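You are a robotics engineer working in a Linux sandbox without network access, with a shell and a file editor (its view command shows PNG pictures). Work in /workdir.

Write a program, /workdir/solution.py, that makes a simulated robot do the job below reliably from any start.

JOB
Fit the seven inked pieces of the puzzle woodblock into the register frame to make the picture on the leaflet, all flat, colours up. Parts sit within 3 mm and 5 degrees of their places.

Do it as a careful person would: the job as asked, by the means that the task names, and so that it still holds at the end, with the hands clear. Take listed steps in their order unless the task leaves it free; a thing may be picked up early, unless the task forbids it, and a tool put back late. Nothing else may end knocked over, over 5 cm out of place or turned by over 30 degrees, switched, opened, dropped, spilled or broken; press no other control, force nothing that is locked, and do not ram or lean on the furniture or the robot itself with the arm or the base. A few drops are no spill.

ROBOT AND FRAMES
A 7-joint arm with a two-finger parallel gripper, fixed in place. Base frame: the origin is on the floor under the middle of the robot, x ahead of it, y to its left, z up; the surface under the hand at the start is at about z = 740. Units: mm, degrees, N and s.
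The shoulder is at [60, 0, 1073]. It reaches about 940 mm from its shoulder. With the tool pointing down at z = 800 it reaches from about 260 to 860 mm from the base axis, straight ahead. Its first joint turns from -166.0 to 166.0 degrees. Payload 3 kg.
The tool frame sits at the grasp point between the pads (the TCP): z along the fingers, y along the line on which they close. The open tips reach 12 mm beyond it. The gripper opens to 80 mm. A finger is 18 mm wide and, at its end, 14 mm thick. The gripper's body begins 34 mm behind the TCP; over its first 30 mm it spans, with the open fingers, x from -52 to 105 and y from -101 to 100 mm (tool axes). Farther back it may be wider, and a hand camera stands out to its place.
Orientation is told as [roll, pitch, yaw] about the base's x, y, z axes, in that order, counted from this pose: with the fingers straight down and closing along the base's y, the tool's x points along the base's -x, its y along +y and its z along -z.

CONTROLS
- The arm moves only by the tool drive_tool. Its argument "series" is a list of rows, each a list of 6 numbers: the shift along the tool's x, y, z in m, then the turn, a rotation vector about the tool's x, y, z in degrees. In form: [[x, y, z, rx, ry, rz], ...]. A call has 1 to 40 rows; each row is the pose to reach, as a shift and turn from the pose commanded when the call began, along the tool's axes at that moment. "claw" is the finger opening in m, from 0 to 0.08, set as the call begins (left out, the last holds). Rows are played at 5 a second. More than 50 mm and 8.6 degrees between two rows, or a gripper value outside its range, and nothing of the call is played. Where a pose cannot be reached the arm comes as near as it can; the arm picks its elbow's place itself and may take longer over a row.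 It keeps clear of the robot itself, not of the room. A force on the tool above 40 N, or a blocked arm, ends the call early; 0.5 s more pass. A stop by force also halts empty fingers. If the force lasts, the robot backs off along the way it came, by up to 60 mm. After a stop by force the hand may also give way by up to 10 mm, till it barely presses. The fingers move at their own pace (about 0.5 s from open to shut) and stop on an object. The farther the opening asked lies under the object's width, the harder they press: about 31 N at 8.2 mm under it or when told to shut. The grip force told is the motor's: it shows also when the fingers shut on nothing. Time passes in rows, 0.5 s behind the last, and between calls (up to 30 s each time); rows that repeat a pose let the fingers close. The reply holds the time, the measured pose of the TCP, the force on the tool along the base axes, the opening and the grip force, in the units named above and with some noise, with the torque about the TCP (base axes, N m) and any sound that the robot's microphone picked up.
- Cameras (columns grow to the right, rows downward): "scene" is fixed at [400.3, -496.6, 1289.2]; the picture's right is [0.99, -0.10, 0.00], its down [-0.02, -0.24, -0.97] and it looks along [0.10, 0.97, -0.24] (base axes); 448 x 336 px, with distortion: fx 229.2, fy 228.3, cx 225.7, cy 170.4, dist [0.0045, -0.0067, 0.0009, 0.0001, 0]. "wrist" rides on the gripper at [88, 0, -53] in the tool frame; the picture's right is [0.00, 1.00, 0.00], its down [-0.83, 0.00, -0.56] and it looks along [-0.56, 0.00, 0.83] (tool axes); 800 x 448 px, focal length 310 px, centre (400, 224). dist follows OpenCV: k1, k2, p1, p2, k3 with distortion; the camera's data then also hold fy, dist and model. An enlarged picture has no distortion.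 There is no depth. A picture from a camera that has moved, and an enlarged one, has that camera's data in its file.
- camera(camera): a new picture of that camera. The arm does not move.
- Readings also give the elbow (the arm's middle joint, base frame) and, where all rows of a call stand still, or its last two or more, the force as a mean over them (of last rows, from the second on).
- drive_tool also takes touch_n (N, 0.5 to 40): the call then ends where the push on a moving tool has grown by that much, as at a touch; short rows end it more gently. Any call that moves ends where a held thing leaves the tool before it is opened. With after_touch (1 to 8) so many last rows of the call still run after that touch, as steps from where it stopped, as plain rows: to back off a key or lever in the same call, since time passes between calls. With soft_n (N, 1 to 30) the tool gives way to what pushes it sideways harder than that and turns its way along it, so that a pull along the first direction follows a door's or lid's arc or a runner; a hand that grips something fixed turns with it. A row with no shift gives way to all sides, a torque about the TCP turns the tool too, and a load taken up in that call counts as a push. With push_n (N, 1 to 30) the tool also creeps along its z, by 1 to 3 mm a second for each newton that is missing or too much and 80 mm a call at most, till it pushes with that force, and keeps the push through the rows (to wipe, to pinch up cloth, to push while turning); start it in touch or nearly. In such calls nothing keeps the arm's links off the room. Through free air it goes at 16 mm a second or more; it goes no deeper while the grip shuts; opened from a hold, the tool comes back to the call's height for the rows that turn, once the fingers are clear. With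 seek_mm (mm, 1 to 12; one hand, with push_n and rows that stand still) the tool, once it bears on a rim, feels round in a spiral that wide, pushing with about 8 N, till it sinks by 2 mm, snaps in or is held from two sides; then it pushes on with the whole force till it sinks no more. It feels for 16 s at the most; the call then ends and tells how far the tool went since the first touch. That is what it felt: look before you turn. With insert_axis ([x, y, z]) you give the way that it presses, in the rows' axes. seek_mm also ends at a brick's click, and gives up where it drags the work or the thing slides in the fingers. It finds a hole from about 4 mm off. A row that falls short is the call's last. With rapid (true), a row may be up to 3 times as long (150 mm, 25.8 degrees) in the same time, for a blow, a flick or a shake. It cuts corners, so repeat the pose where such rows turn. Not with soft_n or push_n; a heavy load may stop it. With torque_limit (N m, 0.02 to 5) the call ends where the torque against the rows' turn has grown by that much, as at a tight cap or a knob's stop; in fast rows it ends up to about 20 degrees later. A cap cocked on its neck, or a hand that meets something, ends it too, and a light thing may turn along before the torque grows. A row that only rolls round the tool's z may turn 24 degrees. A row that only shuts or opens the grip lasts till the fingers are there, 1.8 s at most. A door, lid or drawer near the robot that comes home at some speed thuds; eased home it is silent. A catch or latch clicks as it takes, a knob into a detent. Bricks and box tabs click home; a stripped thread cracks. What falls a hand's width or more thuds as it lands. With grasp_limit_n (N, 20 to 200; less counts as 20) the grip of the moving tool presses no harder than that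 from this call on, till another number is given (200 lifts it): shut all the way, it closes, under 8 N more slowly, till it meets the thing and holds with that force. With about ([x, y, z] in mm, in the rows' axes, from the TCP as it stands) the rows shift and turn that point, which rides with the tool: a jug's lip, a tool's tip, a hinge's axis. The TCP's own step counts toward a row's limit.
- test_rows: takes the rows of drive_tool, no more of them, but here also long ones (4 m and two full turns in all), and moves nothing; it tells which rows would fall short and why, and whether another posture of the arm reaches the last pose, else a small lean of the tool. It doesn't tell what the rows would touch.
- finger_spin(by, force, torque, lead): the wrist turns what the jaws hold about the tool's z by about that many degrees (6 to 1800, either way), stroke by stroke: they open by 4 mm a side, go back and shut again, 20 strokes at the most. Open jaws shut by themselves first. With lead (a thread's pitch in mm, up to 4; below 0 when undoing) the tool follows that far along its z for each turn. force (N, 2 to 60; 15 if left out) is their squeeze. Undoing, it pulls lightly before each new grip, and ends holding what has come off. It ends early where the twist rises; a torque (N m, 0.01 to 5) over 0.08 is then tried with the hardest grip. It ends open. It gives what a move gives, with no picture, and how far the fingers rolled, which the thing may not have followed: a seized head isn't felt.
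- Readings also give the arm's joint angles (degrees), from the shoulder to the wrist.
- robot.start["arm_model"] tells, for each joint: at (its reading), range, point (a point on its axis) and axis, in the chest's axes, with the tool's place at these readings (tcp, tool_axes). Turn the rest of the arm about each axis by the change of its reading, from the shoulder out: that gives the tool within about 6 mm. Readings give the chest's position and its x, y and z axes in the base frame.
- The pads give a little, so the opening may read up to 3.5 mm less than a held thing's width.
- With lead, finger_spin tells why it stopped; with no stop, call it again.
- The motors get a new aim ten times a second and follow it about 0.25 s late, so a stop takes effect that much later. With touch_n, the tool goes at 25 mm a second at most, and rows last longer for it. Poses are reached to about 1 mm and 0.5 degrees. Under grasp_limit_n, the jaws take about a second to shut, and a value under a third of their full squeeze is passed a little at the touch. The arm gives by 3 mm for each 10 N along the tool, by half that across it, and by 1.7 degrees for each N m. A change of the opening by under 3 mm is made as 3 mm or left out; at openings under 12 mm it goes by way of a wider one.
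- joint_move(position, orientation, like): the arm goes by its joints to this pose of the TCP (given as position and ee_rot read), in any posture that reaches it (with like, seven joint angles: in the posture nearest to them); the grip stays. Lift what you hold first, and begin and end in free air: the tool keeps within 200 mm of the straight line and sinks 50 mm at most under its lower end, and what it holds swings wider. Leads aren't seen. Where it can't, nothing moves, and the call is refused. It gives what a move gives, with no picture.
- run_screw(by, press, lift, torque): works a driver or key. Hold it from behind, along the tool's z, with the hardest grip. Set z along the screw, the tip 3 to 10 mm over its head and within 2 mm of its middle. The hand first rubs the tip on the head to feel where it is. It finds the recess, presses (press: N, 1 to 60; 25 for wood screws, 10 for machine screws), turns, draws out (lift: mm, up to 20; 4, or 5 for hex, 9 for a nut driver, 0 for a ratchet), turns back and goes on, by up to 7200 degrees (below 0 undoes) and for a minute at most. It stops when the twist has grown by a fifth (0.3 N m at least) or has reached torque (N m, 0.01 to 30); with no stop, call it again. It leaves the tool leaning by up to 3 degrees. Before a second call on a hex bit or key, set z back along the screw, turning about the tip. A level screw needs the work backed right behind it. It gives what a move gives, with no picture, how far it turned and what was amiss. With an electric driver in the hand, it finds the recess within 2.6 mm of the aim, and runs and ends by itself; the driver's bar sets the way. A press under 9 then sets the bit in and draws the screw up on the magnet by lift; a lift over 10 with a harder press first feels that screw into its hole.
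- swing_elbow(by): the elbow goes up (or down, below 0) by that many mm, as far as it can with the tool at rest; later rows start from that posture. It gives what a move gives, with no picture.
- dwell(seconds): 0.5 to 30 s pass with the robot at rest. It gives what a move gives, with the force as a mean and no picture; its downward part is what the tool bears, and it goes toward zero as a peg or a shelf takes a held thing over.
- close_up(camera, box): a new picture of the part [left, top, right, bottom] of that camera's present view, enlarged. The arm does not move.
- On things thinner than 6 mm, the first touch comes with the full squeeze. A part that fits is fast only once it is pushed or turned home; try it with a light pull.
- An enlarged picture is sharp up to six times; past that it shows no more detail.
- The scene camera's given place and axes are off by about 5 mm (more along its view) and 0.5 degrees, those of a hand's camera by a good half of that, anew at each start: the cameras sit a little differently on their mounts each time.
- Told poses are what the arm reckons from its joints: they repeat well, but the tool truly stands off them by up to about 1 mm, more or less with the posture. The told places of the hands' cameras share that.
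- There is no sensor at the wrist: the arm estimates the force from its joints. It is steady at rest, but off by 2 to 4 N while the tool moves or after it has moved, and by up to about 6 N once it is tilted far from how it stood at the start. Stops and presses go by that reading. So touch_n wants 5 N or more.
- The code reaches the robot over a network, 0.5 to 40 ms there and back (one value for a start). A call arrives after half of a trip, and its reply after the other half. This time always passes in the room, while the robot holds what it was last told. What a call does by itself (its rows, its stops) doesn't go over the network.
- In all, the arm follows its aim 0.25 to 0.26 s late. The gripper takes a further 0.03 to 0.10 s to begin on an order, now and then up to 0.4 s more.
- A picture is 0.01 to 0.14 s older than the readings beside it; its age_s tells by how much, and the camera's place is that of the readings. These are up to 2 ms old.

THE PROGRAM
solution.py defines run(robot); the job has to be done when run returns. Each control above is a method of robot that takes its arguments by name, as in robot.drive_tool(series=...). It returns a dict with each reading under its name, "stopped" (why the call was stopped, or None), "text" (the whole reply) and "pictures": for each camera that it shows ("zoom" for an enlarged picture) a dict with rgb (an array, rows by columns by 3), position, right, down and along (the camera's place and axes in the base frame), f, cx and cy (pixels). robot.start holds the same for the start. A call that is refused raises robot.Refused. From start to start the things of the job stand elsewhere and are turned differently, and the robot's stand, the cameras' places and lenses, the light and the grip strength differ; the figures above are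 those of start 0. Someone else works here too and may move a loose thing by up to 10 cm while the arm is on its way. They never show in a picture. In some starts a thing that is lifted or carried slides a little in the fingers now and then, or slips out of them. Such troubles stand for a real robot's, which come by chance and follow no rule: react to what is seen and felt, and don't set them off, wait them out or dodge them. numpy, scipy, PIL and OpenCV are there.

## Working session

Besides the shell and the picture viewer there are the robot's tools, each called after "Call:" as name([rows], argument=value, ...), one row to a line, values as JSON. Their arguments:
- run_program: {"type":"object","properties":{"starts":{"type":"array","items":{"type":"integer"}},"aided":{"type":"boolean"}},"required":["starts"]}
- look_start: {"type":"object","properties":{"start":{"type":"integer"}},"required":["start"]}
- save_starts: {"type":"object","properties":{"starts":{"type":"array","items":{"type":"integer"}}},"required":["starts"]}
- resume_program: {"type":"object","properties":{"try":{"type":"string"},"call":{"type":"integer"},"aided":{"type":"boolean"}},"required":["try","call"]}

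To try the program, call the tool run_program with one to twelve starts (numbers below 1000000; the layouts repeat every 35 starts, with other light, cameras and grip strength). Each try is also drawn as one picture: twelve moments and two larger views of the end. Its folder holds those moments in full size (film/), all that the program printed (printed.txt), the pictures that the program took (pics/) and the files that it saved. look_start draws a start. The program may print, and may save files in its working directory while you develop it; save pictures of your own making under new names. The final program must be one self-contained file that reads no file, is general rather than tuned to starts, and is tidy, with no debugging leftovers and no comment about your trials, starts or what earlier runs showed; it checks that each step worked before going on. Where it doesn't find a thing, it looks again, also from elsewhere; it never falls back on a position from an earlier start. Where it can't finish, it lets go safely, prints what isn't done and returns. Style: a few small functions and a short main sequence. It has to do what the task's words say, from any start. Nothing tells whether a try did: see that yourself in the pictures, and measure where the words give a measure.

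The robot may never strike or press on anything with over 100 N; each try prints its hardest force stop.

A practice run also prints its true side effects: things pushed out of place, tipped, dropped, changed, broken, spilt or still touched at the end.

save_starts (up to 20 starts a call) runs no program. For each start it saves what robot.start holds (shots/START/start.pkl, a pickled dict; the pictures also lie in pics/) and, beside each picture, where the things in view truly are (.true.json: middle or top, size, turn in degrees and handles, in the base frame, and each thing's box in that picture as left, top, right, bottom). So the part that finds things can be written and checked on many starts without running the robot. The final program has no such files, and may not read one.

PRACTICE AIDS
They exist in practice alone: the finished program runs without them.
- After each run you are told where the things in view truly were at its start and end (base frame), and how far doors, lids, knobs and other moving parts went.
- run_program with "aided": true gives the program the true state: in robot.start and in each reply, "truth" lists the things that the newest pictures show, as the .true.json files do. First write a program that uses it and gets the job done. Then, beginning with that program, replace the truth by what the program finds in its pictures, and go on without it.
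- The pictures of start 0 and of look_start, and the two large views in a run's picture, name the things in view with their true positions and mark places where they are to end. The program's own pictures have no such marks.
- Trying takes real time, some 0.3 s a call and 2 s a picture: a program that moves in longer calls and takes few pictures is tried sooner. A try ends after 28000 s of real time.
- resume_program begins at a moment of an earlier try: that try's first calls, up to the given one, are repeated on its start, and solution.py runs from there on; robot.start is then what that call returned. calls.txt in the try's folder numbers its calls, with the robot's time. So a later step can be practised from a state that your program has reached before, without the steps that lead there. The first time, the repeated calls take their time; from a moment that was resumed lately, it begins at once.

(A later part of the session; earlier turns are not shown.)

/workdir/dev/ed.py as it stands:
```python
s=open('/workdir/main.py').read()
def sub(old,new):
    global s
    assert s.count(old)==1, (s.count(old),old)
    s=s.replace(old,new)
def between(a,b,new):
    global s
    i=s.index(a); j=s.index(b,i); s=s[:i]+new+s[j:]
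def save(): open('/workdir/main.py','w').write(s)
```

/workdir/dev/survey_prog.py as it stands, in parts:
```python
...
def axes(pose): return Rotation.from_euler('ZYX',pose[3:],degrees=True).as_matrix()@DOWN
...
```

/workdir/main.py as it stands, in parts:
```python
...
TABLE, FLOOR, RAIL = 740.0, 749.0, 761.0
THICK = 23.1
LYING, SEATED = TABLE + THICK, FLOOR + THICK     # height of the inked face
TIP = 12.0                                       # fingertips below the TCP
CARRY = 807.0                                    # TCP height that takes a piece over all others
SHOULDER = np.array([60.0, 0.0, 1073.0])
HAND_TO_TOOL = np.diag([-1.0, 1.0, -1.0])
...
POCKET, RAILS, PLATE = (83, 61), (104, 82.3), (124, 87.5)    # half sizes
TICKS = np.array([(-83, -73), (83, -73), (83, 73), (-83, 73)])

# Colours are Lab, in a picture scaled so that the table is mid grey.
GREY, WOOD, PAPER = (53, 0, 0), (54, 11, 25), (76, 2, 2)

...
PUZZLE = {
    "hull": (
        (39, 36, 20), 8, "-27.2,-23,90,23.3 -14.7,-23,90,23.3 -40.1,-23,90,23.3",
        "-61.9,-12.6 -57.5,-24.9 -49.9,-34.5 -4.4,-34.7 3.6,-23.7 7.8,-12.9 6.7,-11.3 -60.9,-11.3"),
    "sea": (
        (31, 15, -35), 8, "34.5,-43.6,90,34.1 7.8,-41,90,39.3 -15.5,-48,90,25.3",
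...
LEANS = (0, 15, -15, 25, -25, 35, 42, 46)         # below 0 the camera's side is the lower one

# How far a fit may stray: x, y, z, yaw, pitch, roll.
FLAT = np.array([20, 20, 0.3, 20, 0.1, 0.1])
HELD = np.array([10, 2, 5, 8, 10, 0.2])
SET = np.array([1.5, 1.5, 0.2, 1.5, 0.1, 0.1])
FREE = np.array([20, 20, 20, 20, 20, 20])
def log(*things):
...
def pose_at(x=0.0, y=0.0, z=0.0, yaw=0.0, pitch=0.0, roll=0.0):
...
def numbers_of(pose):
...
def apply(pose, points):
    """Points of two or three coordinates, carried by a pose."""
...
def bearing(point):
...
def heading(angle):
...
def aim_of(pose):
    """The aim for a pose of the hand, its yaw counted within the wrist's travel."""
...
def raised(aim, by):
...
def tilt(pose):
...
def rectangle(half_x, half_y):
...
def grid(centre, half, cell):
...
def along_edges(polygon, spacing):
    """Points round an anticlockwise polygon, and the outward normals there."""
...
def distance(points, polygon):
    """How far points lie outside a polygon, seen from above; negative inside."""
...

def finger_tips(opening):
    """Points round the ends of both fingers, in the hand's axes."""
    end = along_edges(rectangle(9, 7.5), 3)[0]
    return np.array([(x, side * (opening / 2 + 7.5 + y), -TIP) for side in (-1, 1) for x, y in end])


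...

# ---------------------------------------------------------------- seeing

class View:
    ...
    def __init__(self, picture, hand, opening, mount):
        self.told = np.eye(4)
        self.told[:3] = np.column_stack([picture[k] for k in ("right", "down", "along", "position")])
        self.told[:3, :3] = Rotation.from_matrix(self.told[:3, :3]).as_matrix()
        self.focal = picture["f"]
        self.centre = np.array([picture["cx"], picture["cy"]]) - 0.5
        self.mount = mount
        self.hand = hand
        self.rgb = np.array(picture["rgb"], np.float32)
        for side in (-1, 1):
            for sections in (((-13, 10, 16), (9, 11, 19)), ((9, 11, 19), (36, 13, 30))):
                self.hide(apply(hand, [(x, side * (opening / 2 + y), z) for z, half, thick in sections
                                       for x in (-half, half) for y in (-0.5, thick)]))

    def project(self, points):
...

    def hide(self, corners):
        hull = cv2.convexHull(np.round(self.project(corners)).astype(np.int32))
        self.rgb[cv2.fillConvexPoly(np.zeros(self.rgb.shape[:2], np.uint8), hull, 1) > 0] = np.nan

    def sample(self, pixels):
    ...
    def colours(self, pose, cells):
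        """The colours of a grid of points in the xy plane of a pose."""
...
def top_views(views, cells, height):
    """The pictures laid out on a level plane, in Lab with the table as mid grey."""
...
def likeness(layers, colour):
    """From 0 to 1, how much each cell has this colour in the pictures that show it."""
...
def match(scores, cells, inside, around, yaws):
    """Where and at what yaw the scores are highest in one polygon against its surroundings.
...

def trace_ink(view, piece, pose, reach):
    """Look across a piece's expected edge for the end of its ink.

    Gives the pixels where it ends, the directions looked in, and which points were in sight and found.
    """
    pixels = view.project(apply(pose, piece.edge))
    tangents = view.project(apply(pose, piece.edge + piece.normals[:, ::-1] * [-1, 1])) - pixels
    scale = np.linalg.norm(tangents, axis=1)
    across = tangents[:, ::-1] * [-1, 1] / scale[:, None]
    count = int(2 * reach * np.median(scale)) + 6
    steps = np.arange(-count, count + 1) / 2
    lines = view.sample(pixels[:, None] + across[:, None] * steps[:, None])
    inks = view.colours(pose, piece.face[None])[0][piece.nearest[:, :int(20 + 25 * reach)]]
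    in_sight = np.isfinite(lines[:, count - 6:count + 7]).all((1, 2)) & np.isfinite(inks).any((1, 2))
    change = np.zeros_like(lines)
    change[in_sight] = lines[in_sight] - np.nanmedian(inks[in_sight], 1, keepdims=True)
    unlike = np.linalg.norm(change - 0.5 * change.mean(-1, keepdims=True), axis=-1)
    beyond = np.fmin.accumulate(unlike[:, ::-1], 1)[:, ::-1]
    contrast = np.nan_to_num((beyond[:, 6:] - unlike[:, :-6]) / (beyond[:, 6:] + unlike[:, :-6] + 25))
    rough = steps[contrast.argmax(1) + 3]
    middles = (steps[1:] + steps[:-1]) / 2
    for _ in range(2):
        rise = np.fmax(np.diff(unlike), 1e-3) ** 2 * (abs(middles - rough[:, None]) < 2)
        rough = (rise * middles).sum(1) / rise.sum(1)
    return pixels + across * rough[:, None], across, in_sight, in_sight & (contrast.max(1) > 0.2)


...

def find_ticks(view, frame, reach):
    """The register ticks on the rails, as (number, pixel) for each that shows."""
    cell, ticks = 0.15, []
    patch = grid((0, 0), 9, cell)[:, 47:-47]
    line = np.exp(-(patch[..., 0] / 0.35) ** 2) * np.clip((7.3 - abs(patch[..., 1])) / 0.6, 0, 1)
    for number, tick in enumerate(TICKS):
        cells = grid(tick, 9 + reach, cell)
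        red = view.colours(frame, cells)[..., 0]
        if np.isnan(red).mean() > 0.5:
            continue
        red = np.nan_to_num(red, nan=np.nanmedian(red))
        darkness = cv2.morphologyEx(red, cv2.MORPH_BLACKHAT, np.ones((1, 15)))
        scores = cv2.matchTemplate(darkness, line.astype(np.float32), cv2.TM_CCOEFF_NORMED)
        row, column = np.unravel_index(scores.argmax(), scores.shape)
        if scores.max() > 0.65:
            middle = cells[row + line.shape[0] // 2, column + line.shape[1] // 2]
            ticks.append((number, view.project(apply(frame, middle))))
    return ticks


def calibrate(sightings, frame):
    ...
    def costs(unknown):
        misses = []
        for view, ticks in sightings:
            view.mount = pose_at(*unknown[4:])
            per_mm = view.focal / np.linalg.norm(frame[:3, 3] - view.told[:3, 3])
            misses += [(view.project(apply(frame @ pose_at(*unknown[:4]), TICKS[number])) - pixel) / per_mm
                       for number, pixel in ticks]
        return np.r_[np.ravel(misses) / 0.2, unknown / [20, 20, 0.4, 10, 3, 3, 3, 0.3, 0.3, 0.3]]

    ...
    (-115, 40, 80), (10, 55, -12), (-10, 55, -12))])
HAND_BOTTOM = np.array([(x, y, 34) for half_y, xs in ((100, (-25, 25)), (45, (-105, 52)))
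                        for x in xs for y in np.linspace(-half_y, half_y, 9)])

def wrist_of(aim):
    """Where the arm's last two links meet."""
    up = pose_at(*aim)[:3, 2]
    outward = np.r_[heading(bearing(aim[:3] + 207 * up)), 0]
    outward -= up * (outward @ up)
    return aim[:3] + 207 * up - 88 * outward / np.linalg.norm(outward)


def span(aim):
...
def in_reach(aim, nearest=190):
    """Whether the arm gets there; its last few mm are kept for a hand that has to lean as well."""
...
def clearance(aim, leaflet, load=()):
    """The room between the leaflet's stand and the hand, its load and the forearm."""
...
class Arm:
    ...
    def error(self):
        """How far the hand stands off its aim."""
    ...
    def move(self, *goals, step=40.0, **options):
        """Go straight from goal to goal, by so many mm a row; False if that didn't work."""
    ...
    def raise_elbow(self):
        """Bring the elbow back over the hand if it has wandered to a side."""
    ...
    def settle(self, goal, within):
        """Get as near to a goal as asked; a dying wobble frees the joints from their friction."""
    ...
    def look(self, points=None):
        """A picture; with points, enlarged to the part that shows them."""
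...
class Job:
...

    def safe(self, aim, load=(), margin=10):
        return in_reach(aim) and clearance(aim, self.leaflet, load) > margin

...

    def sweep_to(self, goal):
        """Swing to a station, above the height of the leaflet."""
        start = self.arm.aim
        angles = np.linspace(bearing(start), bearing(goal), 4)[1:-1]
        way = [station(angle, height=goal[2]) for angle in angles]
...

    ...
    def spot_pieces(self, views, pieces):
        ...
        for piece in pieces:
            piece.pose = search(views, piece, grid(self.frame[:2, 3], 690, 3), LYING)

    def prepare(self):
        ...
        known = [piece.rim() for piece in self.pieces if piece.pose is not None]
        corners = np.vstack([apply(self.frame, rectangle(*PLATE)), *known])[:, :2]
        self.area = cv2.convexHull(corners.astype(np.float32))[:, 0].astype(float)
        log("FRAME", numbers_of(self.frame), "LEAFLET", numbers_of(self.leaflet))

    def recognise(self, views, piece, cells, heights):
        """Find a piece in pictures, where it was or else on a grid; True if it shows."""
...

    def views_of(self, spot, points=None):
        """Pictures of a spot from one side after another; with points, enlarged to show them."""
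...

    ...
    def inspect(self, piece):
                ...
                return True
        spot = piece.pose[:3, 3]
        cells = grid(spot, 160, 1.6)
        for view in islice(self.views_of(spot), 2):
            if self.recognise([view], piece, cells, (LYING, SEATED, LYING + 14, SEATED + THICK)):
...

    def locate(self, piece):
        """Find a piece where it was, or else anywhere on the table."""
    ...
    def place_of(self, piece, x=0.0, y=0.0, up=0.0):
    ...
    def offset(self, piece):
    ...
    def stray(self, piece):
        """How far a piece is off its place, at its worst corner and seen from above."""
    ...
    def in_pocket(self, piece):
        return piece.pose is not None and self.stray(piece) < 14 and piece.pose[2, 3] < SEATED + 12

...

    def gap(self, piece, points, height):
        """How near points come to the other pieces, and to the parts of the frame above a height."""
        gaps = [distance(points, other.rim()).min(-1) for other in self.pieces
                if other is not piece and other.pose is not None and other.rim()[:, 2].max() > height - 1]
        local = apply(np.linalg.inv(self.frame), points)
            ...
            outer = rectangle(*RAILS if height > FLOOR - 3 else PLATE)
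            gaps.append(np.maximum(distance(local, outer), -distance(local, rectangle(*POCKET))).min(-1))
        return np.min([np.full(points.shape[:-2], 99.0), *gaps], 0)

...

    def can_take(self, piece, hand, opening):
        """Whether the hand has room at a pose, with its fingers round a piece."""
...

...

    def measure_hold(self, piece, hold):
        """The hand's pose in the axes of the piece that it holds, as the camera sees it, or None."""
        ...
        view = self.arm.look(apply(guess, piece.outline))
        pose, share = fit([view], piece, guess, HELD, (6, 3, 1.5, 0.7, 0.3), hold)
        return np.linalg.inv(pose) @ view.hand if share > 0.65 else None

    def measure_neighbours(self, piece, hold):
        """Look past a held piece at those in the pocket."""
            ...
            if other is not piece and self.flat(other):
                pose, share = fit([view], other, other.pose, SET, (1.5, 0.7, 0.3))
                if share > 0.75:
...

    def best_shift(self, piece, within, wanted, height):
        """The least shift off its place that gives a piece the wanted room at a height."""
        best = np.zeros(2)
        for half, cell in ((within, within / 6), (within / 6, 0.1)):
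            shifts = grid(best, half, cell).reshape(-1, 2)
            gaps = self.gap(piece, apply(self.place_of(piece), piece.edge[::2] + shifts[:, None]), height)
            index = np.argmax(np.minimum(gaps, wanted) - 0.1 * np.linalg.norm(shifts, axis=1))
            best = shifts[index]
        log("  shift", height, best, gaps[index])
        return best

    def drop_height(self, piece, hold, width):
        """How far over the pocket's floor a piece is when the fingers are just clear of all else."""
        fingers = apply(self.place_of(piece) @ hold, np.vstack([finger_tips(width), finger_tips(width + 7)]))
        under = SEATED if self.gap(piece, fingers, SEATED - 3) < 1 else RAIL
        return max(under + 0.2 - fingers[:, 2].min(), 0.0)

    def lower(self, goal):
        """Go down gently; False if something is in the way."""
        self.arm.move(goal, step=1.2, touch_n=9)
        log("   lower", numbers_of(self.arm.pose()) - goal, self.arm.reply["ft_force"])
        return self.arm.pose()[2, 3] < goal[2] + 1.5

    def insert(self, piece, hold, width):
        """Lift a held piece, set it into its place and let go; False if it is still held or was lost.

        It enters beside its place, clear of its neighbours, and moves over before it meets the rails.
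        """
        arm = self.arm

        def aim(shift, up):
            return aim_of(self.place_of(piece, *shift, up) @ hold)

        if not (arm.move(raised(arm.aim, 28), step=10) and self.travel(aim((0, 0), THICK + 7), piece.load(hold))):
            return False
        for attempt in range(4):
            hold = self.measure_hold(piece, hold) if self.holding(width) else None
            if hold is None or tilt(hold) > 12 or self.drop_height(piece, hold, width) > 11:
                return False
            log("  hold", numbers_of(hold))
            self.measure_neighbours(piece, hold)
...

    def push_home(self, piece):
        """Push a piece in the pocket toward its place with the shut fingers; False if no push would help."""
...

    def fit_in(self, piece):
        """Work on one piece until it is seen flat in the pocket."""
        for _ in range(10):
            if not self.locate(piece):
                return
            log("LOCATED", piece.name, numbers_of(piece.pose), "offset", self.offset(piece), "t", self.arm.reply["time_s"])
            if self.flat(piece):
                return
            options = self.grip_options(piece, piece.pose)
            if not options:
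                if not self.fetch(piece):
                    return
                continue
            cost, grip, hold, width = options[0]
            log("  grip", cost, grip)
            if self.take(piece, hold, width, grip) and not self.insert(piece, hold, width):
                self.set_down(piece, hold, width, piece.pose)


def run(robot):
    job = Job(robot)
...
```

```bash
cd /workdir && cp main.py dev/main_v19.py && python - <<'EOF'
exec(open('/workdir/dev/ed.py').read())
sub("GREY, WOOD, PAPER = (53, 0, 0), (54, 11, 25), (76, 2, 2)","GREY, WOOD, BARE, PAPER = (53, 0, 0), (54, 11, 25), (62, 5, 23), (76, 2, 2)")
between("LEANS = ","\n# How far a fit","""LEANS = (0, 15, -15, 25, -25, 35, -35, 42, -42, 46, 50)    # below 0 the camera's side is the lower one
BACK = np.array([[-1, 0, 0, 0], [0, 1, 0, 0], [0, 0, -1, -THICK], [0, 0, 0, 1]])   # a piece's bare face
""")
between("def finger_tips","# ---------------------------------------------------------------- seeing",'''def hull(points):
    return cv2.convexHull(np.float32(points[:, :2]))[:, 0].astype(float)


def finger_points(opening, heights=(-TIP,)):
    """Points round both fingers, in the hand's axes."""
    ring = along_edges(rectangle(9, 7.5), 4)[0]
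    return np.array([(x, side * (opening / 2 + 7.5 + y), z) for side in (-1, 1) for x, y in ring for z in heights])


class Face:
    """A face of a piece: its colour, its outline about its middle, and its pose in the piece's axes."""

    def __init__(self, colour, outline, offset):
        self.colour, self.outline, self.offset = colour, outline, offset
        inner = grid((0, 0), 90, 2).reshape(-1, 2)
        self.inner = inner[distance(inner, outline) < -3]
        self.edge, self.normals = along_edges(outline, 1.0)
        self.nearest = np.linalg.norm(self.edge[:, None] - self.inner, axis=-1).argsort(1)


class Piece:
    """The shape of a piece about its own middle, and where it was last seen."""

    def __init__(self, name):
        self.name = name
        ink, self.bite, grips, outline = PUZZLE[name]
        outline, self.grips = (np.array([item.split(",") for item in text.split()], float)
                               for text in (outline, grips))
        inner = grid((0, 0), 85, 2).reshape(-1, 2)
        self.home = inner[distance(inner, outline) < 0].mean(0)
        self.outline = outline - self.home
        self.grips[:, :2] -= self.home
        self.front = Face(ink, self.outline, np.eye(4))
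        self.back = Face(BARE, self.outline[::-1] * [-1, 1], BACK)
        self.edge = self.front.edge
        self.corners = np.array([(x, y, z) for x, y in self.outline for z in (0, -THICK)])
        self.sides = np.array([(x, y, z) for x, y in self.edge[::2] for z in np.linspace(0, -THICK, 4)])
        self.pose = None
        self.seen = False
        self.failed_holds = []

    def rim(self):
        return apply(self.pose, self.outline)

    def top(self):
        return apply(self.pose, self.corners)[:, 2].max()

    def footprint(self):
        return self.rim() if abs(self.pose[2, 2]) > 0.995 else hull(apply(self.pose, self.corners))

    def face_toward(self, eye):
        return self.front if apply(np.linalg.inv(self.pose), eye)[2] > -THICK / 2 else self.back

    def grounded(self, pose):
        """The pose with its middle over the origin and its lowest corner on the table."""
        middle, lowest = apply(pose, (0, 0, -THICK / 2)), apply(pose, self.corners)[:, 2].min()
        return pose_at(-middle[0], -middle[1], TABLE - lowest) @ pose

    def pinches(self):
        """Every fair way to take the piece across its outline, as x, y, closing direction, width; best first."""
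        found = [(20, *grip) for grip in self.grips]
        for direction in range(0, 180, 15):
            along, across = self.edge @ heading(direction), self.edge @ heading(direction + 90)
            for middle in np.arange(across.min() + 6, across.max() - 6, 6):
                wide, narrow = (along[abs(across - middle) < half] for half in (10, 5))
                slant = np.ptp(wide) - np.ptp(narrow)
                if np.ptp(wide) < 72 and slant < 3:
                    x, y, _ = apply(pose_at(yaw=direction), ((wide.max() + wide.min()) / 2, middle))
                    found.append((abs(middle) + 15 * slant, x, y, direction, np.ptp(wide)))
        return [pinch[1:] for pinch in sorted(found)]

    def fits_in_hand(self, hold, width):
        """Whether the open fingers and the palm are clear of the piece."""
        x, y, z = apply(np.linalg.inv(hold), self.sides).T
        at_fingers = (abs(x) < 11) & (z > -TIP - 1) & (abs(abs(y) - opening_for(width) / 2 - 8) < 10)
        return z.max() < 28 and not at_fingers.any()

    def holds(self, pose):
        """Holds of the piece at a pose with a nearly level closing line, as (hold, width); the upright first."""
        up = pose[2, :3]
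        depth = -THICK / 2 + (THICK / 2 - 2) * up[2]
        grips = [(pose_at(x, y, depth, direction + flip), width)
                 for x, y, direction, width in self.pinches() for flip in (-90, 90)]
        top = up[:2] * ((self.outline @ up[:2]).max() - 9)
        grips += [(pose_at(*top, -THICK / 2, roll=roll), THICK) for roll in (-90, 90)]
        for lean, (grip, width) in product(LEANS, grips):
            x, y, z = up @ grip[:3, :3]
            hold = grip @ pose_at(pitch=np.degrees(np.arctan2(x, z)) + lean)
            if abs(y) < 0.25 and self.fits_in_hand(hold, width):
                yield hold, width

    def stands(self, pose):
        """Whether the piece stays up on the side that is lowest at a pose."""
        level = np.cross(pose[2, :3], (0, 0, 1))[:2]
        heights = self.outline @ pose[2, :2]
        base = self.outline[heights < heights.min() + 3] @ level
        return base.min() < -5 and base.max() > 5

    def turns(self, pose):
        """Ways to give the piece a quarter turn toward ink up, as (hold, width, pose to let go at); best first."""
        found = []
        for (hold, width), angle in product(self.holds(pose), (90, -90, 75, -75)):
            after = pose @ hold @ pose_at(pitch=angle) @ np.linalg.inv(hold)
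            if after[2, 2] > pose[2, 2] + 0.6 and (after[2, 2] > 0.9 or abs(after[2, 2]) < 0.3 and self.stands(after)):
                after = self.grounded(after)
                lean = tilt(after @ hold)
                drop = max(TABLE + 6.5 - apply(after @ hold, HAND_BOTTOM)[:, 2].min(), 0)
                if lean < 53 and drop < 14 and apply(pose @ hold, HAND_BOTTOM)[:, 2].min() > TABLE + 6:
                    cost = drop + (90 - abs(angle)) / 2 + len(found) / 100
                    found.append((cost, len(found), hold, width, pose_at(z=drop) @ after))
        return [turn[2:] for turn in sorted(found)]


def opening_for(width):
    return min(width + 10, 80)


''')
between("def trace_ink","def find_ticks",'''def trace_edge(view, face, pose, reach):
    """Look across a face's expected edge for the end of its colour.

    Gives the pixels where it ends, the directions looked in, and which points were in sight and found.
    """
    pixels = view.project(apply(pose, face.edge))
    tangents = view.project(apply(pose, face.edge + face.normals[:, ::-1] * [-1, 1])) - pixels
    scale = np.linalg.norm(tangents, axis=1)
    across = tangents[:, ::-1] * [-1, 1] / scale[:, None]
    count = int(2 * reach * np.median(scale)) + 6
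    steps = np.arange(-count, count + 1) / 2
    lines = view.sample(pixels[:, None] + across[:, None] * steps[:, None])
    inks = view.colours(pose, face.inner[None])[0][face.nearest[:, :int(20 + 25 * reach)]]
    in_sight = np.isfinite(lines[:, count - 6:count + 7]).all((1, 2)) & np.isfinite(inks).any((1, 2))
    change = np.zeros_like(lines)
    change[in_sight] = lines[in_sight] - np.nanmedian(inks[in_sight], 1, keepdims=True)
    unlike = np.linalg.norm(change - 0.5 * change.mean(-1, keepdims=True), axis=-1)
    beyond = np.fmin.accumulate(unlike[:, ::-1], 1)[:, ::-1]
    contrast = np.nan_to_num((beyond[:, 6:] - unlike[:, :-6]) / (beyond[:, 6:] + unlike[:, :-6] + 25))
    rough = steps[contrast.argmax(1) + 3]
    middles = (steps[1:] + steps[:-1]) / 2
    for _ in range(2):
        rise = np.fmax(np.diff(unlike), 1e-3) ** 2 * (abs(middles - rough[:, None]) < 2)
        rough = (rise * middles).sum(1) / rise.sum(1)
    return pixels + across * rough[:, None], across, in_sight, in_sight & (contrast.max(1) > 0.2)


def fit(views, face, guess, slack, reaches=(5, 2, 0.7, 0.3), axes=np.eye(4)):
    """The pose near a guess at which a face's outline lies on the edge of its colour, and the share that does.

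    slack tells how far the face may stray along and about axes that are given in its own.
    """
    def moved(shift):
        return guess @ axes @ pose_at(*shift) @ np.linalg.inv(axes)

    def misses(shift):
        expected = np.array([view.project(apply(moved(shift), face.edge)) for view in views])
        return (((expected - pixels) * across).sum(-1) / noise)[found]

    def costs(shift):
        miss = misses(shift)
        return np.r_[np.sign(miss) * np.sqrt(np.log1p(miss ** 2) * 40 / len(miss)), shift / slack]

    shift = np.zeros(6)
    per_mm = np.array([[view.focal / np.linalg.norm(guess[:3, 3] - view.eye)] for view in views])
    for reach in reaches:
        traces = [trace_edge(view, face, moved(shift), reach) for view in views]
        pixels, across, in_sight, found = map(np.array, zip(*traces))
        if found.mean() < 0.2:
            return guess, 0.0
        noise = np.maximum(0.4, per_mm * max(0.1, reach / 4))
        shift = least_squares(costs, shift, max_nfev=25).x
    share = (abs(misses(shift)) < np.maximum(2.5, 0.6 * per_mm / noise * found)[found]).sum() / in_sight.sum()
    log("   fit", face.colour, "sight", in_sight.mean(), "share", share, "rms", float(np.median(abs(misses(shift)))), "shift", shift)
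    return moved(shift), share


def fit_resting(views, face, guess):
    """Like fit, for a piece at rest: flat on the table or in the pocket, if it may be."""
    views = [view for view in views if view.faces(guess)]
    if not views:
        return guess, 0.0
    pose, share = fit(views, face, guess, FREE)
    x, y, z, yaw = numbers_of(pose)[:4]
    height = min(LYING, SEATED, key=lambda height: abs(z - height))
    doubt = 4 if len(views) == 1 else 2
    if share > 0.5 and tilt(pose) < doubt and abs(z - height) < doubt:
        flat = fit(views, face, pose_at(x, y, height, yaw), FLAT, (2, 0.7, 0.3))
        if flat[1] > share - 0.2:
            return flat
    return pose, share


def search(views, face, cells, height):
    """Rough poses of a face that lies level somewhere on a grid: the likeliest, if any."""
    scores = likeness(top_views(views, cells, height), face.colour)
    contrast, x, y, yaw = match(scores, cells, face.outline, 7, range(0, 360, 6))
    log("   search", face.colour, height, float(contrast), x, y, yaw)
    return [pose_at(x, y, height, yaw)] if contrast > 0.25 else []


def search_tilted(view, face, cells, allowed):
    """Rough poses of a face that leans or stands upright, from the largest patch of its colour."""
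    layers = top_views([view], cells, TABLE)
    scores = np.max([likeness(layers, shaded(face.colour, light)) for light in (1, 0.8, 0.62)], 0) * allowed
    patches = cv2.morphologyEx(np.uint8(scores > 0.5), cv2.MORPH_CLOSE, np.ones((3, 3)))
    count, labels, stats, _ = cv2.connectedComponentsWithStats(cv2.morphologyEx(patches, cv2.MORPH_OPEN, np.ones((3, 3))))
    if count < 2:
        return []
    patch = labels == 1 + stats[1:, cv2.CC_STAT_AREA].argmax()
    ray = np.r_[cells[patch].mean(0), TABLE] - view.eye
    cell, found = cells[0, 1, 0] - cells[0, 0, 0], []
    for lean, spin, yaw in product((30, 60, 90), range(0, 360, 12), range(0, 360, 12)):
        pose = pose_at(yaw=yaw, roll=lean) @ pose_at(yaw=spin)
        height = TABLE + THICK * pose[2, 2] - apply(pose, face.outline)[:, 2].min()
        pose[:3, 3] = view.eye + ray * (height - view.eye[2]) / ray[2]
        if view.faces(pose):
            rays = apply(pose, face.outline) - view.eye
            shadow = (view.eye + rays * (TABLE - view.eye[2]) / rays[:, 2:])[:, :2]
            covered = cv2.fillPoly(np.zeros(patch.shape, np.uint8), [np.int32((shadow - cells[0, 0]) / cell * 16)], 1, shift=4) > 0
            found.append(((covered & patch).sum() / (covered | patch).sum(), len(found), pose))
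    log("   tilted", face.colour, int(patch.sum()), np.array([f[0] for f in sorted(found, reverse=True)[:5]]))
    return [pose for overlap, _, pose in sorted(found, reverse=True)[:5] if overlap > 0.5]


def shaded(colour, light):
    return (np.array(colour) + [16, 0, 0]) * light - [16, 0, 0]


''')
sub('''        self.focal = picture["f"]
''','''        self.eye = self.told[:3, 3]
        self.focal = picture["f"]
''')
sub('''    def hide(self, corners):
        hull = cv2.convexHull(np.round(self.project(corners)).astype(np.int32))
        self.rgb[cv2.fillConvexPoly(np.zeros(self.rgb.shape[:2], np.uint8), hull, 1) > 0] = np.nan
''','''    def faces(self, pose):
        """Whether the xy plane of a pose is turned well toward the camera."""
        line = self.eye - pose[:3, 3]
        return line @ pose[:3, 2] > 0.3 * np.linalg.norm(line)

    def hide(self, corners):
        outline = np.int32(np.round(hull(self.project(corners))))
        self.rgb[cv2.fillConvexPoly(np.zeros(self.rgb.shape[:2], np.uint8), outline, 1) > 0] = np.nan
''')
sub("frame[:3, 3] - view.told[:3, 3]","frame[:3, 3] - view.eye")
between("HAND_BOTTOM = ","def wrist_of",'''HAND_BOTTOM = np.array([(x, y, z) for half_y, xs in ((100, (-25, 25)), (45, (-105, 52)))
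                        for x in xs for y in np.linspace(-half_y, half_y, 9) for z in (34, 64)])


''')
between("    def safe(self","    def sweep_to",'''    def safe(self, aim):
        return in_reach(aim) and clearance(aim, self.leaflet) > 10 and wrist_of(aim)[2] > TABLE + 90

    def skyline(self, but=None):
        """The height of the highest piece."""
        return max([SEATED] + [piece.top() for piece in self.pieces if piece is not but and piece.pose is not None])

    def route(self, start, goal, load, over):
        """Aims that take the hand and its load to a goal, over a height and round the leaflet, or None."""
        lowest = min(apply(pose_at(0, 0, 0, *aim[3:]), [(0, 0, -30), *HAND_BOTTOM, *load])[:, 2].min()
                     for aim in np.linspace(start, goal, 12))
        margin = min(8, clearance(start, self.leaflet, load) - 1)
        for up, back, inward in product((5, 60, 130, 200, 300), (0, 40, 80, 130), (0, 60, 140)):
            above = [raised(aim, max(over - lowest + up - aim[2], 0)) for aim in (start, goal)]
            aside = [aim - np.r_[back * self.leaflet[:2, 1] + inward * heading(bearing(aim)) * (span(aim) > 600),
                                 0, 0, 0, 0] for aim in above]
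            way = [above[0], *aside, above[1], goal]
            steps = [aim for a, b in zip(way, way[1:]) for aim in np.linspace(a, b, 16)]
            if (back == 0 or all(map(in_reach, aside))) and all(
                    span(aim) < max(708, span(start), span(goal)) + 1 and clearance(aim, self.leaflet, load) > margin
                    for aim in steps):
                return way
        log("  no way to", goal)
        return None

    def travel(self, goal, piece=None, hold=None):
        """Go to a goal, slowly if with a piece in the hand; False if that didn't work."""
        self.arm.raise_elbow()
        load = () if piece is None else apply(np.linalg.inv(hold), piece.corners)
        way = self.route(self.arm.aim, goal, load, self.skyline(but=piece))
        arrived = way is not None and self.arm.move(*way, step=40 if piece is None else 20)
        self.arm.raise_elbow()
        return arrived

''')
sub("piece.pose = search(views, piece, grid(self.frame[:2, 3], 690, 3), LYING)","piece.pose = next(iter(search(views, piece.front, grid(self.frame[:2, 3], 690, 3), LYING)), None)")
between("        corners = np.vstack([apply(self.frame, rectangle(*PLATE)), *known])",'        log("FRAME"',"        self.area = hull(np.vstack([apply(self.frame, rectangle(*PLATE)), *known]))\n")
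between("    def recognise(self","    def views_of",'''    def guesses(self, views, piece, cells, heights):
        """Where to try a piece's faces, as (face, its pose): where it was, lying level, and then any way up."""
        face = piece.face_toward(views[0].eye)
        yield face, piece.pose @ face.offset
        for height in heights:
            yield from product([piece.front], search(views, piece.front, cells, height))
        if len(heights) > 1:
            in_front = distance(apply(np.linalg.inv(self.leaflet), cells), rectangle(260, 300) + [0, 300]) > 0
            off_frame = distance(cells, apply(self.frame, rectangle(*PLATE))) > 5
            for height in heights:
                yield from product([piece.back], search(views, piece.back, cells, height))
            yield from product([piece.front], search_tilted(views[0], piece.front, cells, in_front))
            yield from product([piece.back], search_tilted(views[0], piece.back, cells, in_front & off_frame))

    def recognise(self, views, piece, cells, heights):
        """Find a piece in pictures, where it was or else on a grid; True if it shows."""
        best = 0.72
        piece.seen = False
        for face, guess in self.guesses(views, piece, cells, heights):
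            pose, share = fit_resting(views, face, guess)
            if share > best and apply(pose @ face.offset, piece.corners)[:, 2].min() > TABLE - 6:
                best, piece.pose, piece.seen = share, pose @ face.offset, True
            if best > 0.88:
                break
        return piece.seen

''')
sub('''        spot = piece.pose[:3, 3]
        cells = grid(spot, 160, 1.6)
        for view in islice(self.views_of(spot), 2):''','''        spot = np.r_[piece.pose[:2, 3], max(piece.top(), LYING)]
        cells = grid(spot, 160, 1.6)
        for view in islice(self.views_of(spot), 4):''')
sub("self.stray(piece) < 14 and piece.pose[2, 3] < SEATED + 12","self.stray(piece) < 14 and piece.pose[2, 2] > 0.8 and piece.pose[2, 3] < SEATED + 12")
sub('''        gaps = [distance(points, other.rim()).min(-1) for other in self.pieces
                if other is not piece and other.pose is not None and other.rim()[:, 2].max() > height - 1]''','''        gaps = [distance(points, other.footprint()).min(-1) for other in self.pieces
                if other is not piece and other.pose is not None and other.top() > height - 1]''')
between("    def can_take(self","    def measure_hold",'''    def has_room(self, piece, hand, opening):
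        """Whether the hand has room at a pose, with its fingers round a piece."""
        fingers, body = apply(hand, finger_points(opening, (-TIP, 3, 18))), apply(hand, HAND_BOTTOM)
        if not self.safe(aim_of(hand)) or body[:, 2].min() < TABLE + 6:
            return False
        parts = [(part[part[:, 2] < self.skyline(but=piece) + margin], margin) for part, margin in ((fingers, 2.5), (body, 8))]
        return all(self.gap(piece, part, part[:, 2].min() - margin + 2.5) > margin for part, margin in parts if len(part))

    def can_take(self, piece, pose, hold, width):
        """Whether the hand can come in to a hold on a piece at a pose."""
        return all(self.has_room(piece, pose @ hold @ pose_at(z=back), opening_for(width)) for back in (0, 18))

    def grip_options(self, piece, pose):
        """The ways to take a piece at a pose and set it in its place, as (hold, width); the best first."""
        options = []
        for (rank, (x, y, direction, width)), flip in product(enumerate(piece.grips), (-90, 90)):
            hold = pose_at(x, y, TIP - piece.bite, direction + flip)
            take, give = aim_of(pose @ hold), aim_of(self.place_of(piece) @ hold)
            if pose[2, 2] > 0.8 and self.safe(give) and self.can_take(piece, pose, hold, width):
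                strain = sum(max(abs(aim[3] - bearing(aim) - 45) - 135, 0) / 12 for aim in (take, give))
                options.append((2 * rank + strain + 10 * piece.failures(hold), len(options), hold, width))
        return [option[2:] for option in sorted(options)]

    def take(self, piece, hold, width):
        """Close the fingers on a piece, after a last look at it; True if they have it."""
        arm = self.arm
        if self.travel(aim_of(piece.pose @ hold @ pose_at(z=45))):
            arm.grip(opening_for(width))
            view = arm.look(apply(piece.pose, piece.corners))
            face = piece.face_toward(view.eye)
            pose, share = fit_resting([view], face, piece.pose @ face.offset)
            if piece.pose[2, 2] > 0.8:
                if share < 0.7 or np.linalg.norm(pose[:3, 3] - piece.pose[:3, 3]) > 4:
                    log("  moved?", share)
                    piece.failed_holds.append((hold, 0.35))
                    return False
                piece.pose = pose
            goal = piece.pose @ hold
            arm.settle(aim_of(goal @ pose_at(z=TIP + 7 + apply(np.linalg.inv(hold), piece.corners)[:, 2].max())), 0.8)
            held = arm.move(aim_of(goal), step=4, touch_n=7) and -9 < arm.grip(0) - width < 5
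            log("  take", piece.name, held, arm.reply["grip_width"], width, arm.reply["finger_force"], arm.error())
            if held:
                return True
            self.let_go(opening_for(width))
        piece.failed_holds.append((hold, 1))
        return False

    def let_go(self, opening):
        self.arm.grip(opening)
        self.arm.move(aim_of(pose_at(*self.arm.aim) @ pose_at(z=35)), step=15)

    def holding(self):
        return self.arm.reply["grip_width"] > 12 and self.arm.reply["finger_force"] > 8

    def set_down(self, piece, hold, pose):
        """Carry a held piece to a pose, or else back, and let go; if it has slipped out, note where."""
        arm = self.arm
        for goal in (aim_of(pose @ hold), aim_of(piece.pose @ hold)):
            if self.holding() and self.travel(raised(goal, 12), piece, hold):
                arm.move(goal, step=3, touch_n=7)
                break
        piece.pose = arm.pose() @ np.linalg.inv(hold)
        if not self.holding():
            log("  LOST", piece.name, arm.pose()[:3, 3], arm.reply["time_s"])
            piece.pose = pose_at(*piece.pose[:2, 3]) @ piece.grounded(piece.pose)
        self.let_go(arm.reply["grip_width"] + 14)

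    # ---- pieces that can't be taken as they lie

    def free_spots(self, piece, resting, room):
        """Poses on free parts of the table for a piece that rests in a given way, the nearest first."""
        here = piece.pose[:2, 3]
        for length, angle, yaw in product((0, 40, 65, 95, 130, 170, 220, 270, 330), sorted(range(-160, 181, 20), key=abs),
                                          (0, 45, -45, 90, -90)):
            middle = here + length * heading(bearing(here) + 180 + angle)
            spot = pose_at(*middle, yaw=yaw) @ resting
            if (length or not angle) and 330 < np.linalg.norm(middle - SHOULDER[:2]) < 760:
                points = apply(spot, piece.sides[::3])
                if (distance(points, self.area).max() < 25 and self.gap(piece, points, TABLE, solid=True) > room
                        and distance(apply(np.linalg.inv(self.leaflet), points), LEAFLET).min() > room + 5):
                    yield spot

    def turn_plan(self, piece):
        """A hold and a pose to let go at that turn a piece toward ink up, or None."""
        turns = [turn for turn in piece.turns(piece.pose)
                 if piece.failures(turn[0]) < 1 and self.can_take(piece, piece.pose, *turn[:2])]
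        for (hold, width, after), room in product(turns[:4], (45, 20)):
            for spot in self.free_spots(piece, after, room):
                if self.can_take(piece, spot, hold, width) and abs(aim_of(spot @ hold)[3] - bearing(spot[:3, 3]) - 45) < 140:
                    return hold, width, spot
        return None

    def fetch_plan(self, piece):
        """A hold, leaning if need be, and a spot on the table where the next step is possible, or None."""
        level = np.round(piece.pose[2, 2])
        axis = np.cross(piece.pose[:3, 2], (0, 0, level))
        righted = np.eye(4)
        righted[:3, :3] = Rotation.from_rotvec(axis / max(np.linalg.norm(axis), 1e-9) * np.arcsin(np.linalg.norm(axis))).as_matrix()
        resting = piece.grounded(righted @ piece.pose)
        turns = piece.turns(resting)[:6] if level < 1 else []
        spots = list(islice((spot for spot in self.free_spots(piece, resting, 10 if level else 45)
                             if self.grip_options(piece, spot) or level == 0 and not turns
                             or any(self.can_take(piece, spot, *turn[:2]) for turn in turns)), 60))
        spots.sort(key=lambda spot: not self.can_slide(piece, spot))
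        for hold, width in piece.holds(piece.pose):
            if piece.failures(hold) < 1 and self.can_take(piece, piece.pose, hold, width):
                for spot in spots:
                    if self.can_take(piece, spot, hold, width):
                        return hold, width, spot
        return None

    def can_slide(self, piece, spot):
        """Whether a piece has a straight and free way over the table to a pose."""
        if not np.allclose(piece.pose[:3, :3], spot[:3, :3], atol=0.02) or abs(piece.pose[2, 3] - spot[2, 3]) > 1.5:
            return False
        edge, shift = apply(piece.pose, piece.edge[::3]), spot[:3, 3] - piece.pose[:3, 3]
        path = edge + np.linspace(0, 1, 2 + int(np.linalg.norm(shift) / 6))[:, None, None] * shift
        return self.gap(piece, path, TABLE).min() > min(self.gap(piece, edge, TABLE) - 0.7, 6)

    def rearrange(self, piece):
        """Turn a piece over, or bring it to a better spot; False if there is no way to."""
        plan = piece.pose[2, 2] < 0.5 and self.turn_plan(piece) or self.fetch_plan(piece)
        if plan is None:
            return False
        hold, width, spot = plan
        log("  fetch", piece.name, "up", float(piece.pose[2, 2]), "->", float(spot[2, 2]), aim_of(piece.pose @ hold), "->", aim_of(spot @ hold), width)
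        if self.take(piece, hold, width):
            way = np.linspace(self.arm.aim, aim_of(spot @ hold), 10)[1:]
            if self.can_slide(piece, spot) and all(self.has_room(piece, pose_at(*aim), width) for aim in way):
                self.arm.move(raised(self.arm.aim, 1.5), raised(way[-1], 1.5), step=12)
                piece.pose = self.arm.pose() @ np.linalg.inv(hold)
                self.let_go(width + 14)
            else:
                self.set_down(piece, hold, spot)
        return True

    # ---- setting in

''')
sub("def gap(self, piece, points, height):","def gap(self, piece, points, height, solid=False):")
sub("            gaps.append(np.maximum(distance(local, outer), -distance(local, rectangle(*POCKET))).min(-1))",
    "            hollow = -np.inf if solid else -distance(local, rectangle(*POCKET))\n            gaps.append(np.maximum(distance(local, outer), hollow).min(-1))")
sub("TICKS = np.array(","LEAFLET = np.array([(-210, 0), (210, 0), (210, 193), (-210, 193)])     # the footprint of its stand\nTICKS = np.array(")
sub("        self.failed_holds = []\n","""        self.failed_holds = []

    def failures(self, hold):
        return sum(weight for failed, weight in self.failed_holds if np.allclose(failed, hold, atol=0.1))
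""")
sub("fit([view], piece, guess, HELD","fit([view], piece.front, guess, HELD")
sub("fit([view], other, other.pose, SET","fit([view], other.front, other.pose, SET")
s=s.replace("finger_tips(","finger_points(")
between("    def best_shift(self","    def push_home",'''    def best_shift(self, piece, within, wanted, height):
        """The least shift off its place that gives a piece the wanted room at a height."""
        best = np.zeros(2)
        for half, cell in ((within, within / 6), (within / 6, 0.1)):
            shifts = grid(best, half, cell).reshape(-1, 2)
            gaps = self.gap(piece, apply(self.place_of(piece), piece.edge[::2] + shifts[:, None]), height)
            index = np.argmax(np.minimum(gaps, wanted) - 0.1 * np.linalg.norm(shifts, axis=1))
            best = shifts[index]
        log("  shift", height, best, gaps[index])
        return best

    def drop_height(self, piece, hold, width):
        """How far over the pocket's floor a piece is when the fingers are just clear of all else."""
        fingers = apply(self.place_of(piece) @ hold, np.vstack([finger_points(width), finger_points(width + 7)]))
        under = SEATED if self.gap(piece, fingers, SEATED - 3) < 1 else RAIL
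        return max(under + 0.6 - fingers[:, 2].min(), 0.0)

    def lower(self, goal):
        """Go down gently; False if something is in the way."""
        arrived = self.arm.move(goal, step=1.2, touch_n=9)
        log("   lower", numbers_of(self.arm.pose()) - goal, self.arm.reply["ft_force"])
        return arrived

    def insert(self, piece, hold, width):
        """Lift a held piece, set it into its place and let go; False if it is still held or was lost.

        It enters beside its place, clear of its neighbours, and moves over before it meets the rails.
        There it keeps off the walls, which don't give way as its neighbours do.
        """
        arm = self.arm

        def aim(shift, up):
            return aim_of(self.place_of(piece, *shift, up) @ hold)

        if not (arm.move(raised(arm.aim, 28), step=10) and self.travel(aim((0, 0), THICK + 7), piece, hold)):
            return False
        walls = (piece.outline + piece.home) / POCKET
        rest = 0.7 * ((walls.min(0) < -0.99) * 1 - (walls.max(0) > 0.99))
        for attempt in range(4):
            hold = self.measure_hold(piece, hold) if self.holding() else None
            if hold is None or tilt(hold) > 12 or self.drop_height(piece, hold, width) > 11:
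                return False
            log("  hold", numbers_of(hold))
            self.measure_neighbours(piece, hold)
            entry = self.best_shift(piece, 7, 2 + attempt / 2, SEATED - 3)
            if piece.name == "sun":
                rest = self.best_shift(piece, 2, 0.4, RAIL - 3)
            drop = self.drop_height(piece, hold, width)
            arm.settle(aim(entry, THICK + 3), 0.3)
            if self.lower(aim(entry, THICK - 6)):
                arm.move(aim(rest, THICK - 8), step=1.2)
                arm.aim[:2] += 0.7 * np.clip(arm.error()[:2], -0.8, 0.8)
                if self.lower(aim(rest, drop)) or self.holding() and arm.pose()[2, 3] < aim(rest, 3)[2]:
                    piece.pose = self.place_of(piece)
                    self.let_go(width + 6)
                    return True
                pushed = apply(np.linalg.inv(pose_at(*aim(rest, 0))) @ arm.pose(), (0, 0, 0))
                rest = rest + np.clip(hold[:2, :3] @ pushed, -0.6, 0.6)
            arm.move(raised(arm.aim, 12), aim((0, 0), THICK + 7), step=8)
        return False

''')
between("    def fit_in(self","def run(robot)",'''    def fit_in(self, piece):
        """Work on one piece until it is seen flat in the pocket."""
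        for _ in range(14):
            if not self.locate(piece):
                return
            log("LOCATED", piece.name, numbers_of(piece.pose), "offset", self.offset(piece), "t", self.arm.reply["time_s"])
            if self.flat(piece):
                return
            options = self.grip_options(piece, piece.pose)
            if options:
                hold, width = options[0]
                if self.take(piece, hold, width) and not self.insert(piece, hold, width):
                    self.set_down(piece, hold, piece.pose)
            elif not self.rearrange(piece):
                return


''')
sub("CARRY = 807.0                                    # TCP height that takes a piece over all others\n","")
save()
EOF
cat > dev/t3.py <<'EOF'
import sys; sys.path.insert(0,'/workdir/dev')
from t2 import *
for n in PUZZLE:
    p=Piece(n); pose=p.grounded(BACK)
    t=time.time(); T=p.turns(pose); print(n,len(T),round(time.time()-t,1))
    for hold,w,after in T[:3]:
        print('   ',numbers_of(hold)[:3].round(),round(w),aim_of(pose@hold)[[2,4]].round(),aim_of(after@hold)[[2,4]].round(),'up',after[2,2].round(2),'drop',(apply(after,p.corners)[:,2].min()-TABLE).round(),'h',(apply(after,p.corners)[:,2].max()-TABLE).round())
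    if T:
        hold,w,after=T[0]; a=pose@hold; b=after@hold
        ang=90*np.sign(aim_of(b)[4]-aim_of(a)[4]); st=p.grounded(a@pose_at(pitch=ang)@np.linalg.inv(hold))
        T=p.turns(st); print('  then',len(T))
        for hold,w,after in T[:2]:
            print('   ',numbers_of(hold)[:3].round(),round(w),aim_of(st@hold)[[2,4]].round(),aim_of(after@hold)[[2,4]].round(),'up',after[2,2].round(2),'drop',(apply(after,p.corners)[:,2].min()-TABLE).round())
EOF
python dev/t3.py
```

```text
hull 0 0.2
sea 88 0.2
    [ 55.   3. -21.] 39 [761.  42.] [881. -48.] up -0.0 drop 0.0 h 165.0
    [-59.   2. -21.] 36 [761.  42.] [878. -48.] up -0.0 drop 0.0 h 165.0
    [ 61.   3. -21.] 39 [761.  42.] [887. -48.] up -0.0 drop 0.0 h 165.0
  then 33
    [ 55.   3. -12.] 39 [881. -25.] [788.  50.] up 0.97 drop 0.0
    [ 61.   3. -12.] 39 [887. -25.] [789.  50.] up 0.97 drop 0.0
headland 28 0.1
    [-28.  -3. -21.] 28 [761.  46.] [800. -44.] up -0.0 drop 0.0 h 76.0
    [-22.  -3. -21.] 29 [761.  46.] [795. -44.] up -0.0 drop 1.0 h 77.0
    [-28.  -3. -21.] 28 [761.  42.] [802. -48.] up -0.0 drop 2.0 h 78.0
  then 16
    [-22.  -3. -12.] 29 [794. -25.] [765.  50.] up 0.97 drop 0.0
    [-28.  -3. -12.] 28 [800. -25.] [767.  50.] up 0.97 drop 0.0
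sail 9 0.1
    [ -2.   2. -21.] 46 [761. -25.] [774.  50.] up -0.26 drop 0.0 h 75.0
    [ -2.  -4. -21.] 48 [761. -25.] [769.  50.] up -0.26 drop 0.0 h 75.0
    [ -1.   8. -21.] 43 [761. -25.] [780.  50.] up -0.26 drop 0.0 h 75.0
  then 0
sky 39 0.2
    [-28. -10. -21.] 71 [761.  42.] [818. -48.] up -0.0 drop 0.0 h 93.0
    [-22. -10. -21.] 71 [761.  42.] [812. -48.] up -0.0 drop 0.0 h 93.0
    [-28. -10. -21.] 71 [761.  42.] [818. -48.] up -0.0 drop 0.0 h 93.0
  then 33
    [-28. -10. -12.] 71 [818. -25.] [771.  50.] up 0.97 drop 0.0
    [-22. -10. -12.] 71 [812. -25.] [770.  50.] up 0.97 drop 0.0
sun 159 0.3
    [  1.  -2. -21.] 41 [761. -25.] [766.  50.] up -0.26 drop 0.0 h 44.0
    [ -3.   0. -21.] 41 [761. -25.] [769.  50.] up -0.26 drop 0.0 h 45.0
    [  2.  -3. -21.] 41 [761. -25.] [768.  50.] up -0.26 drop 0.0 h 45.0
  then 5
    [  4.  -7. -12.] 41 [767.  50.] [760. -25.] up 0.97 drop 2.0
    [  4.  -7. -12.] 41 [767. -25.] [764.  50.] up 0.97 drop 6.0
cloud 80 0.1
    [ -5. -28. -21.] 31 [761.  42.] [803. -48.] up -0.0 drop 0.0 h 87.0
    [ -0.   9. -21.] 46 [761.  42.] [802. -48.] up -0.0 drop 0.0 h 98.0
    [ -5. -34. -21.] 30 [761.  42.] [809. -48.] up -0.0 drop 0.0 h 87.0
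  then 27
    [ -5. -28. -12.] 31 [803. -25.] [767.  50.] up 0.97 drop 0.0
    [ -5. -34. -12.] 30 [809. -25.] [769.  50.] up 0.97 drop 0.0
```

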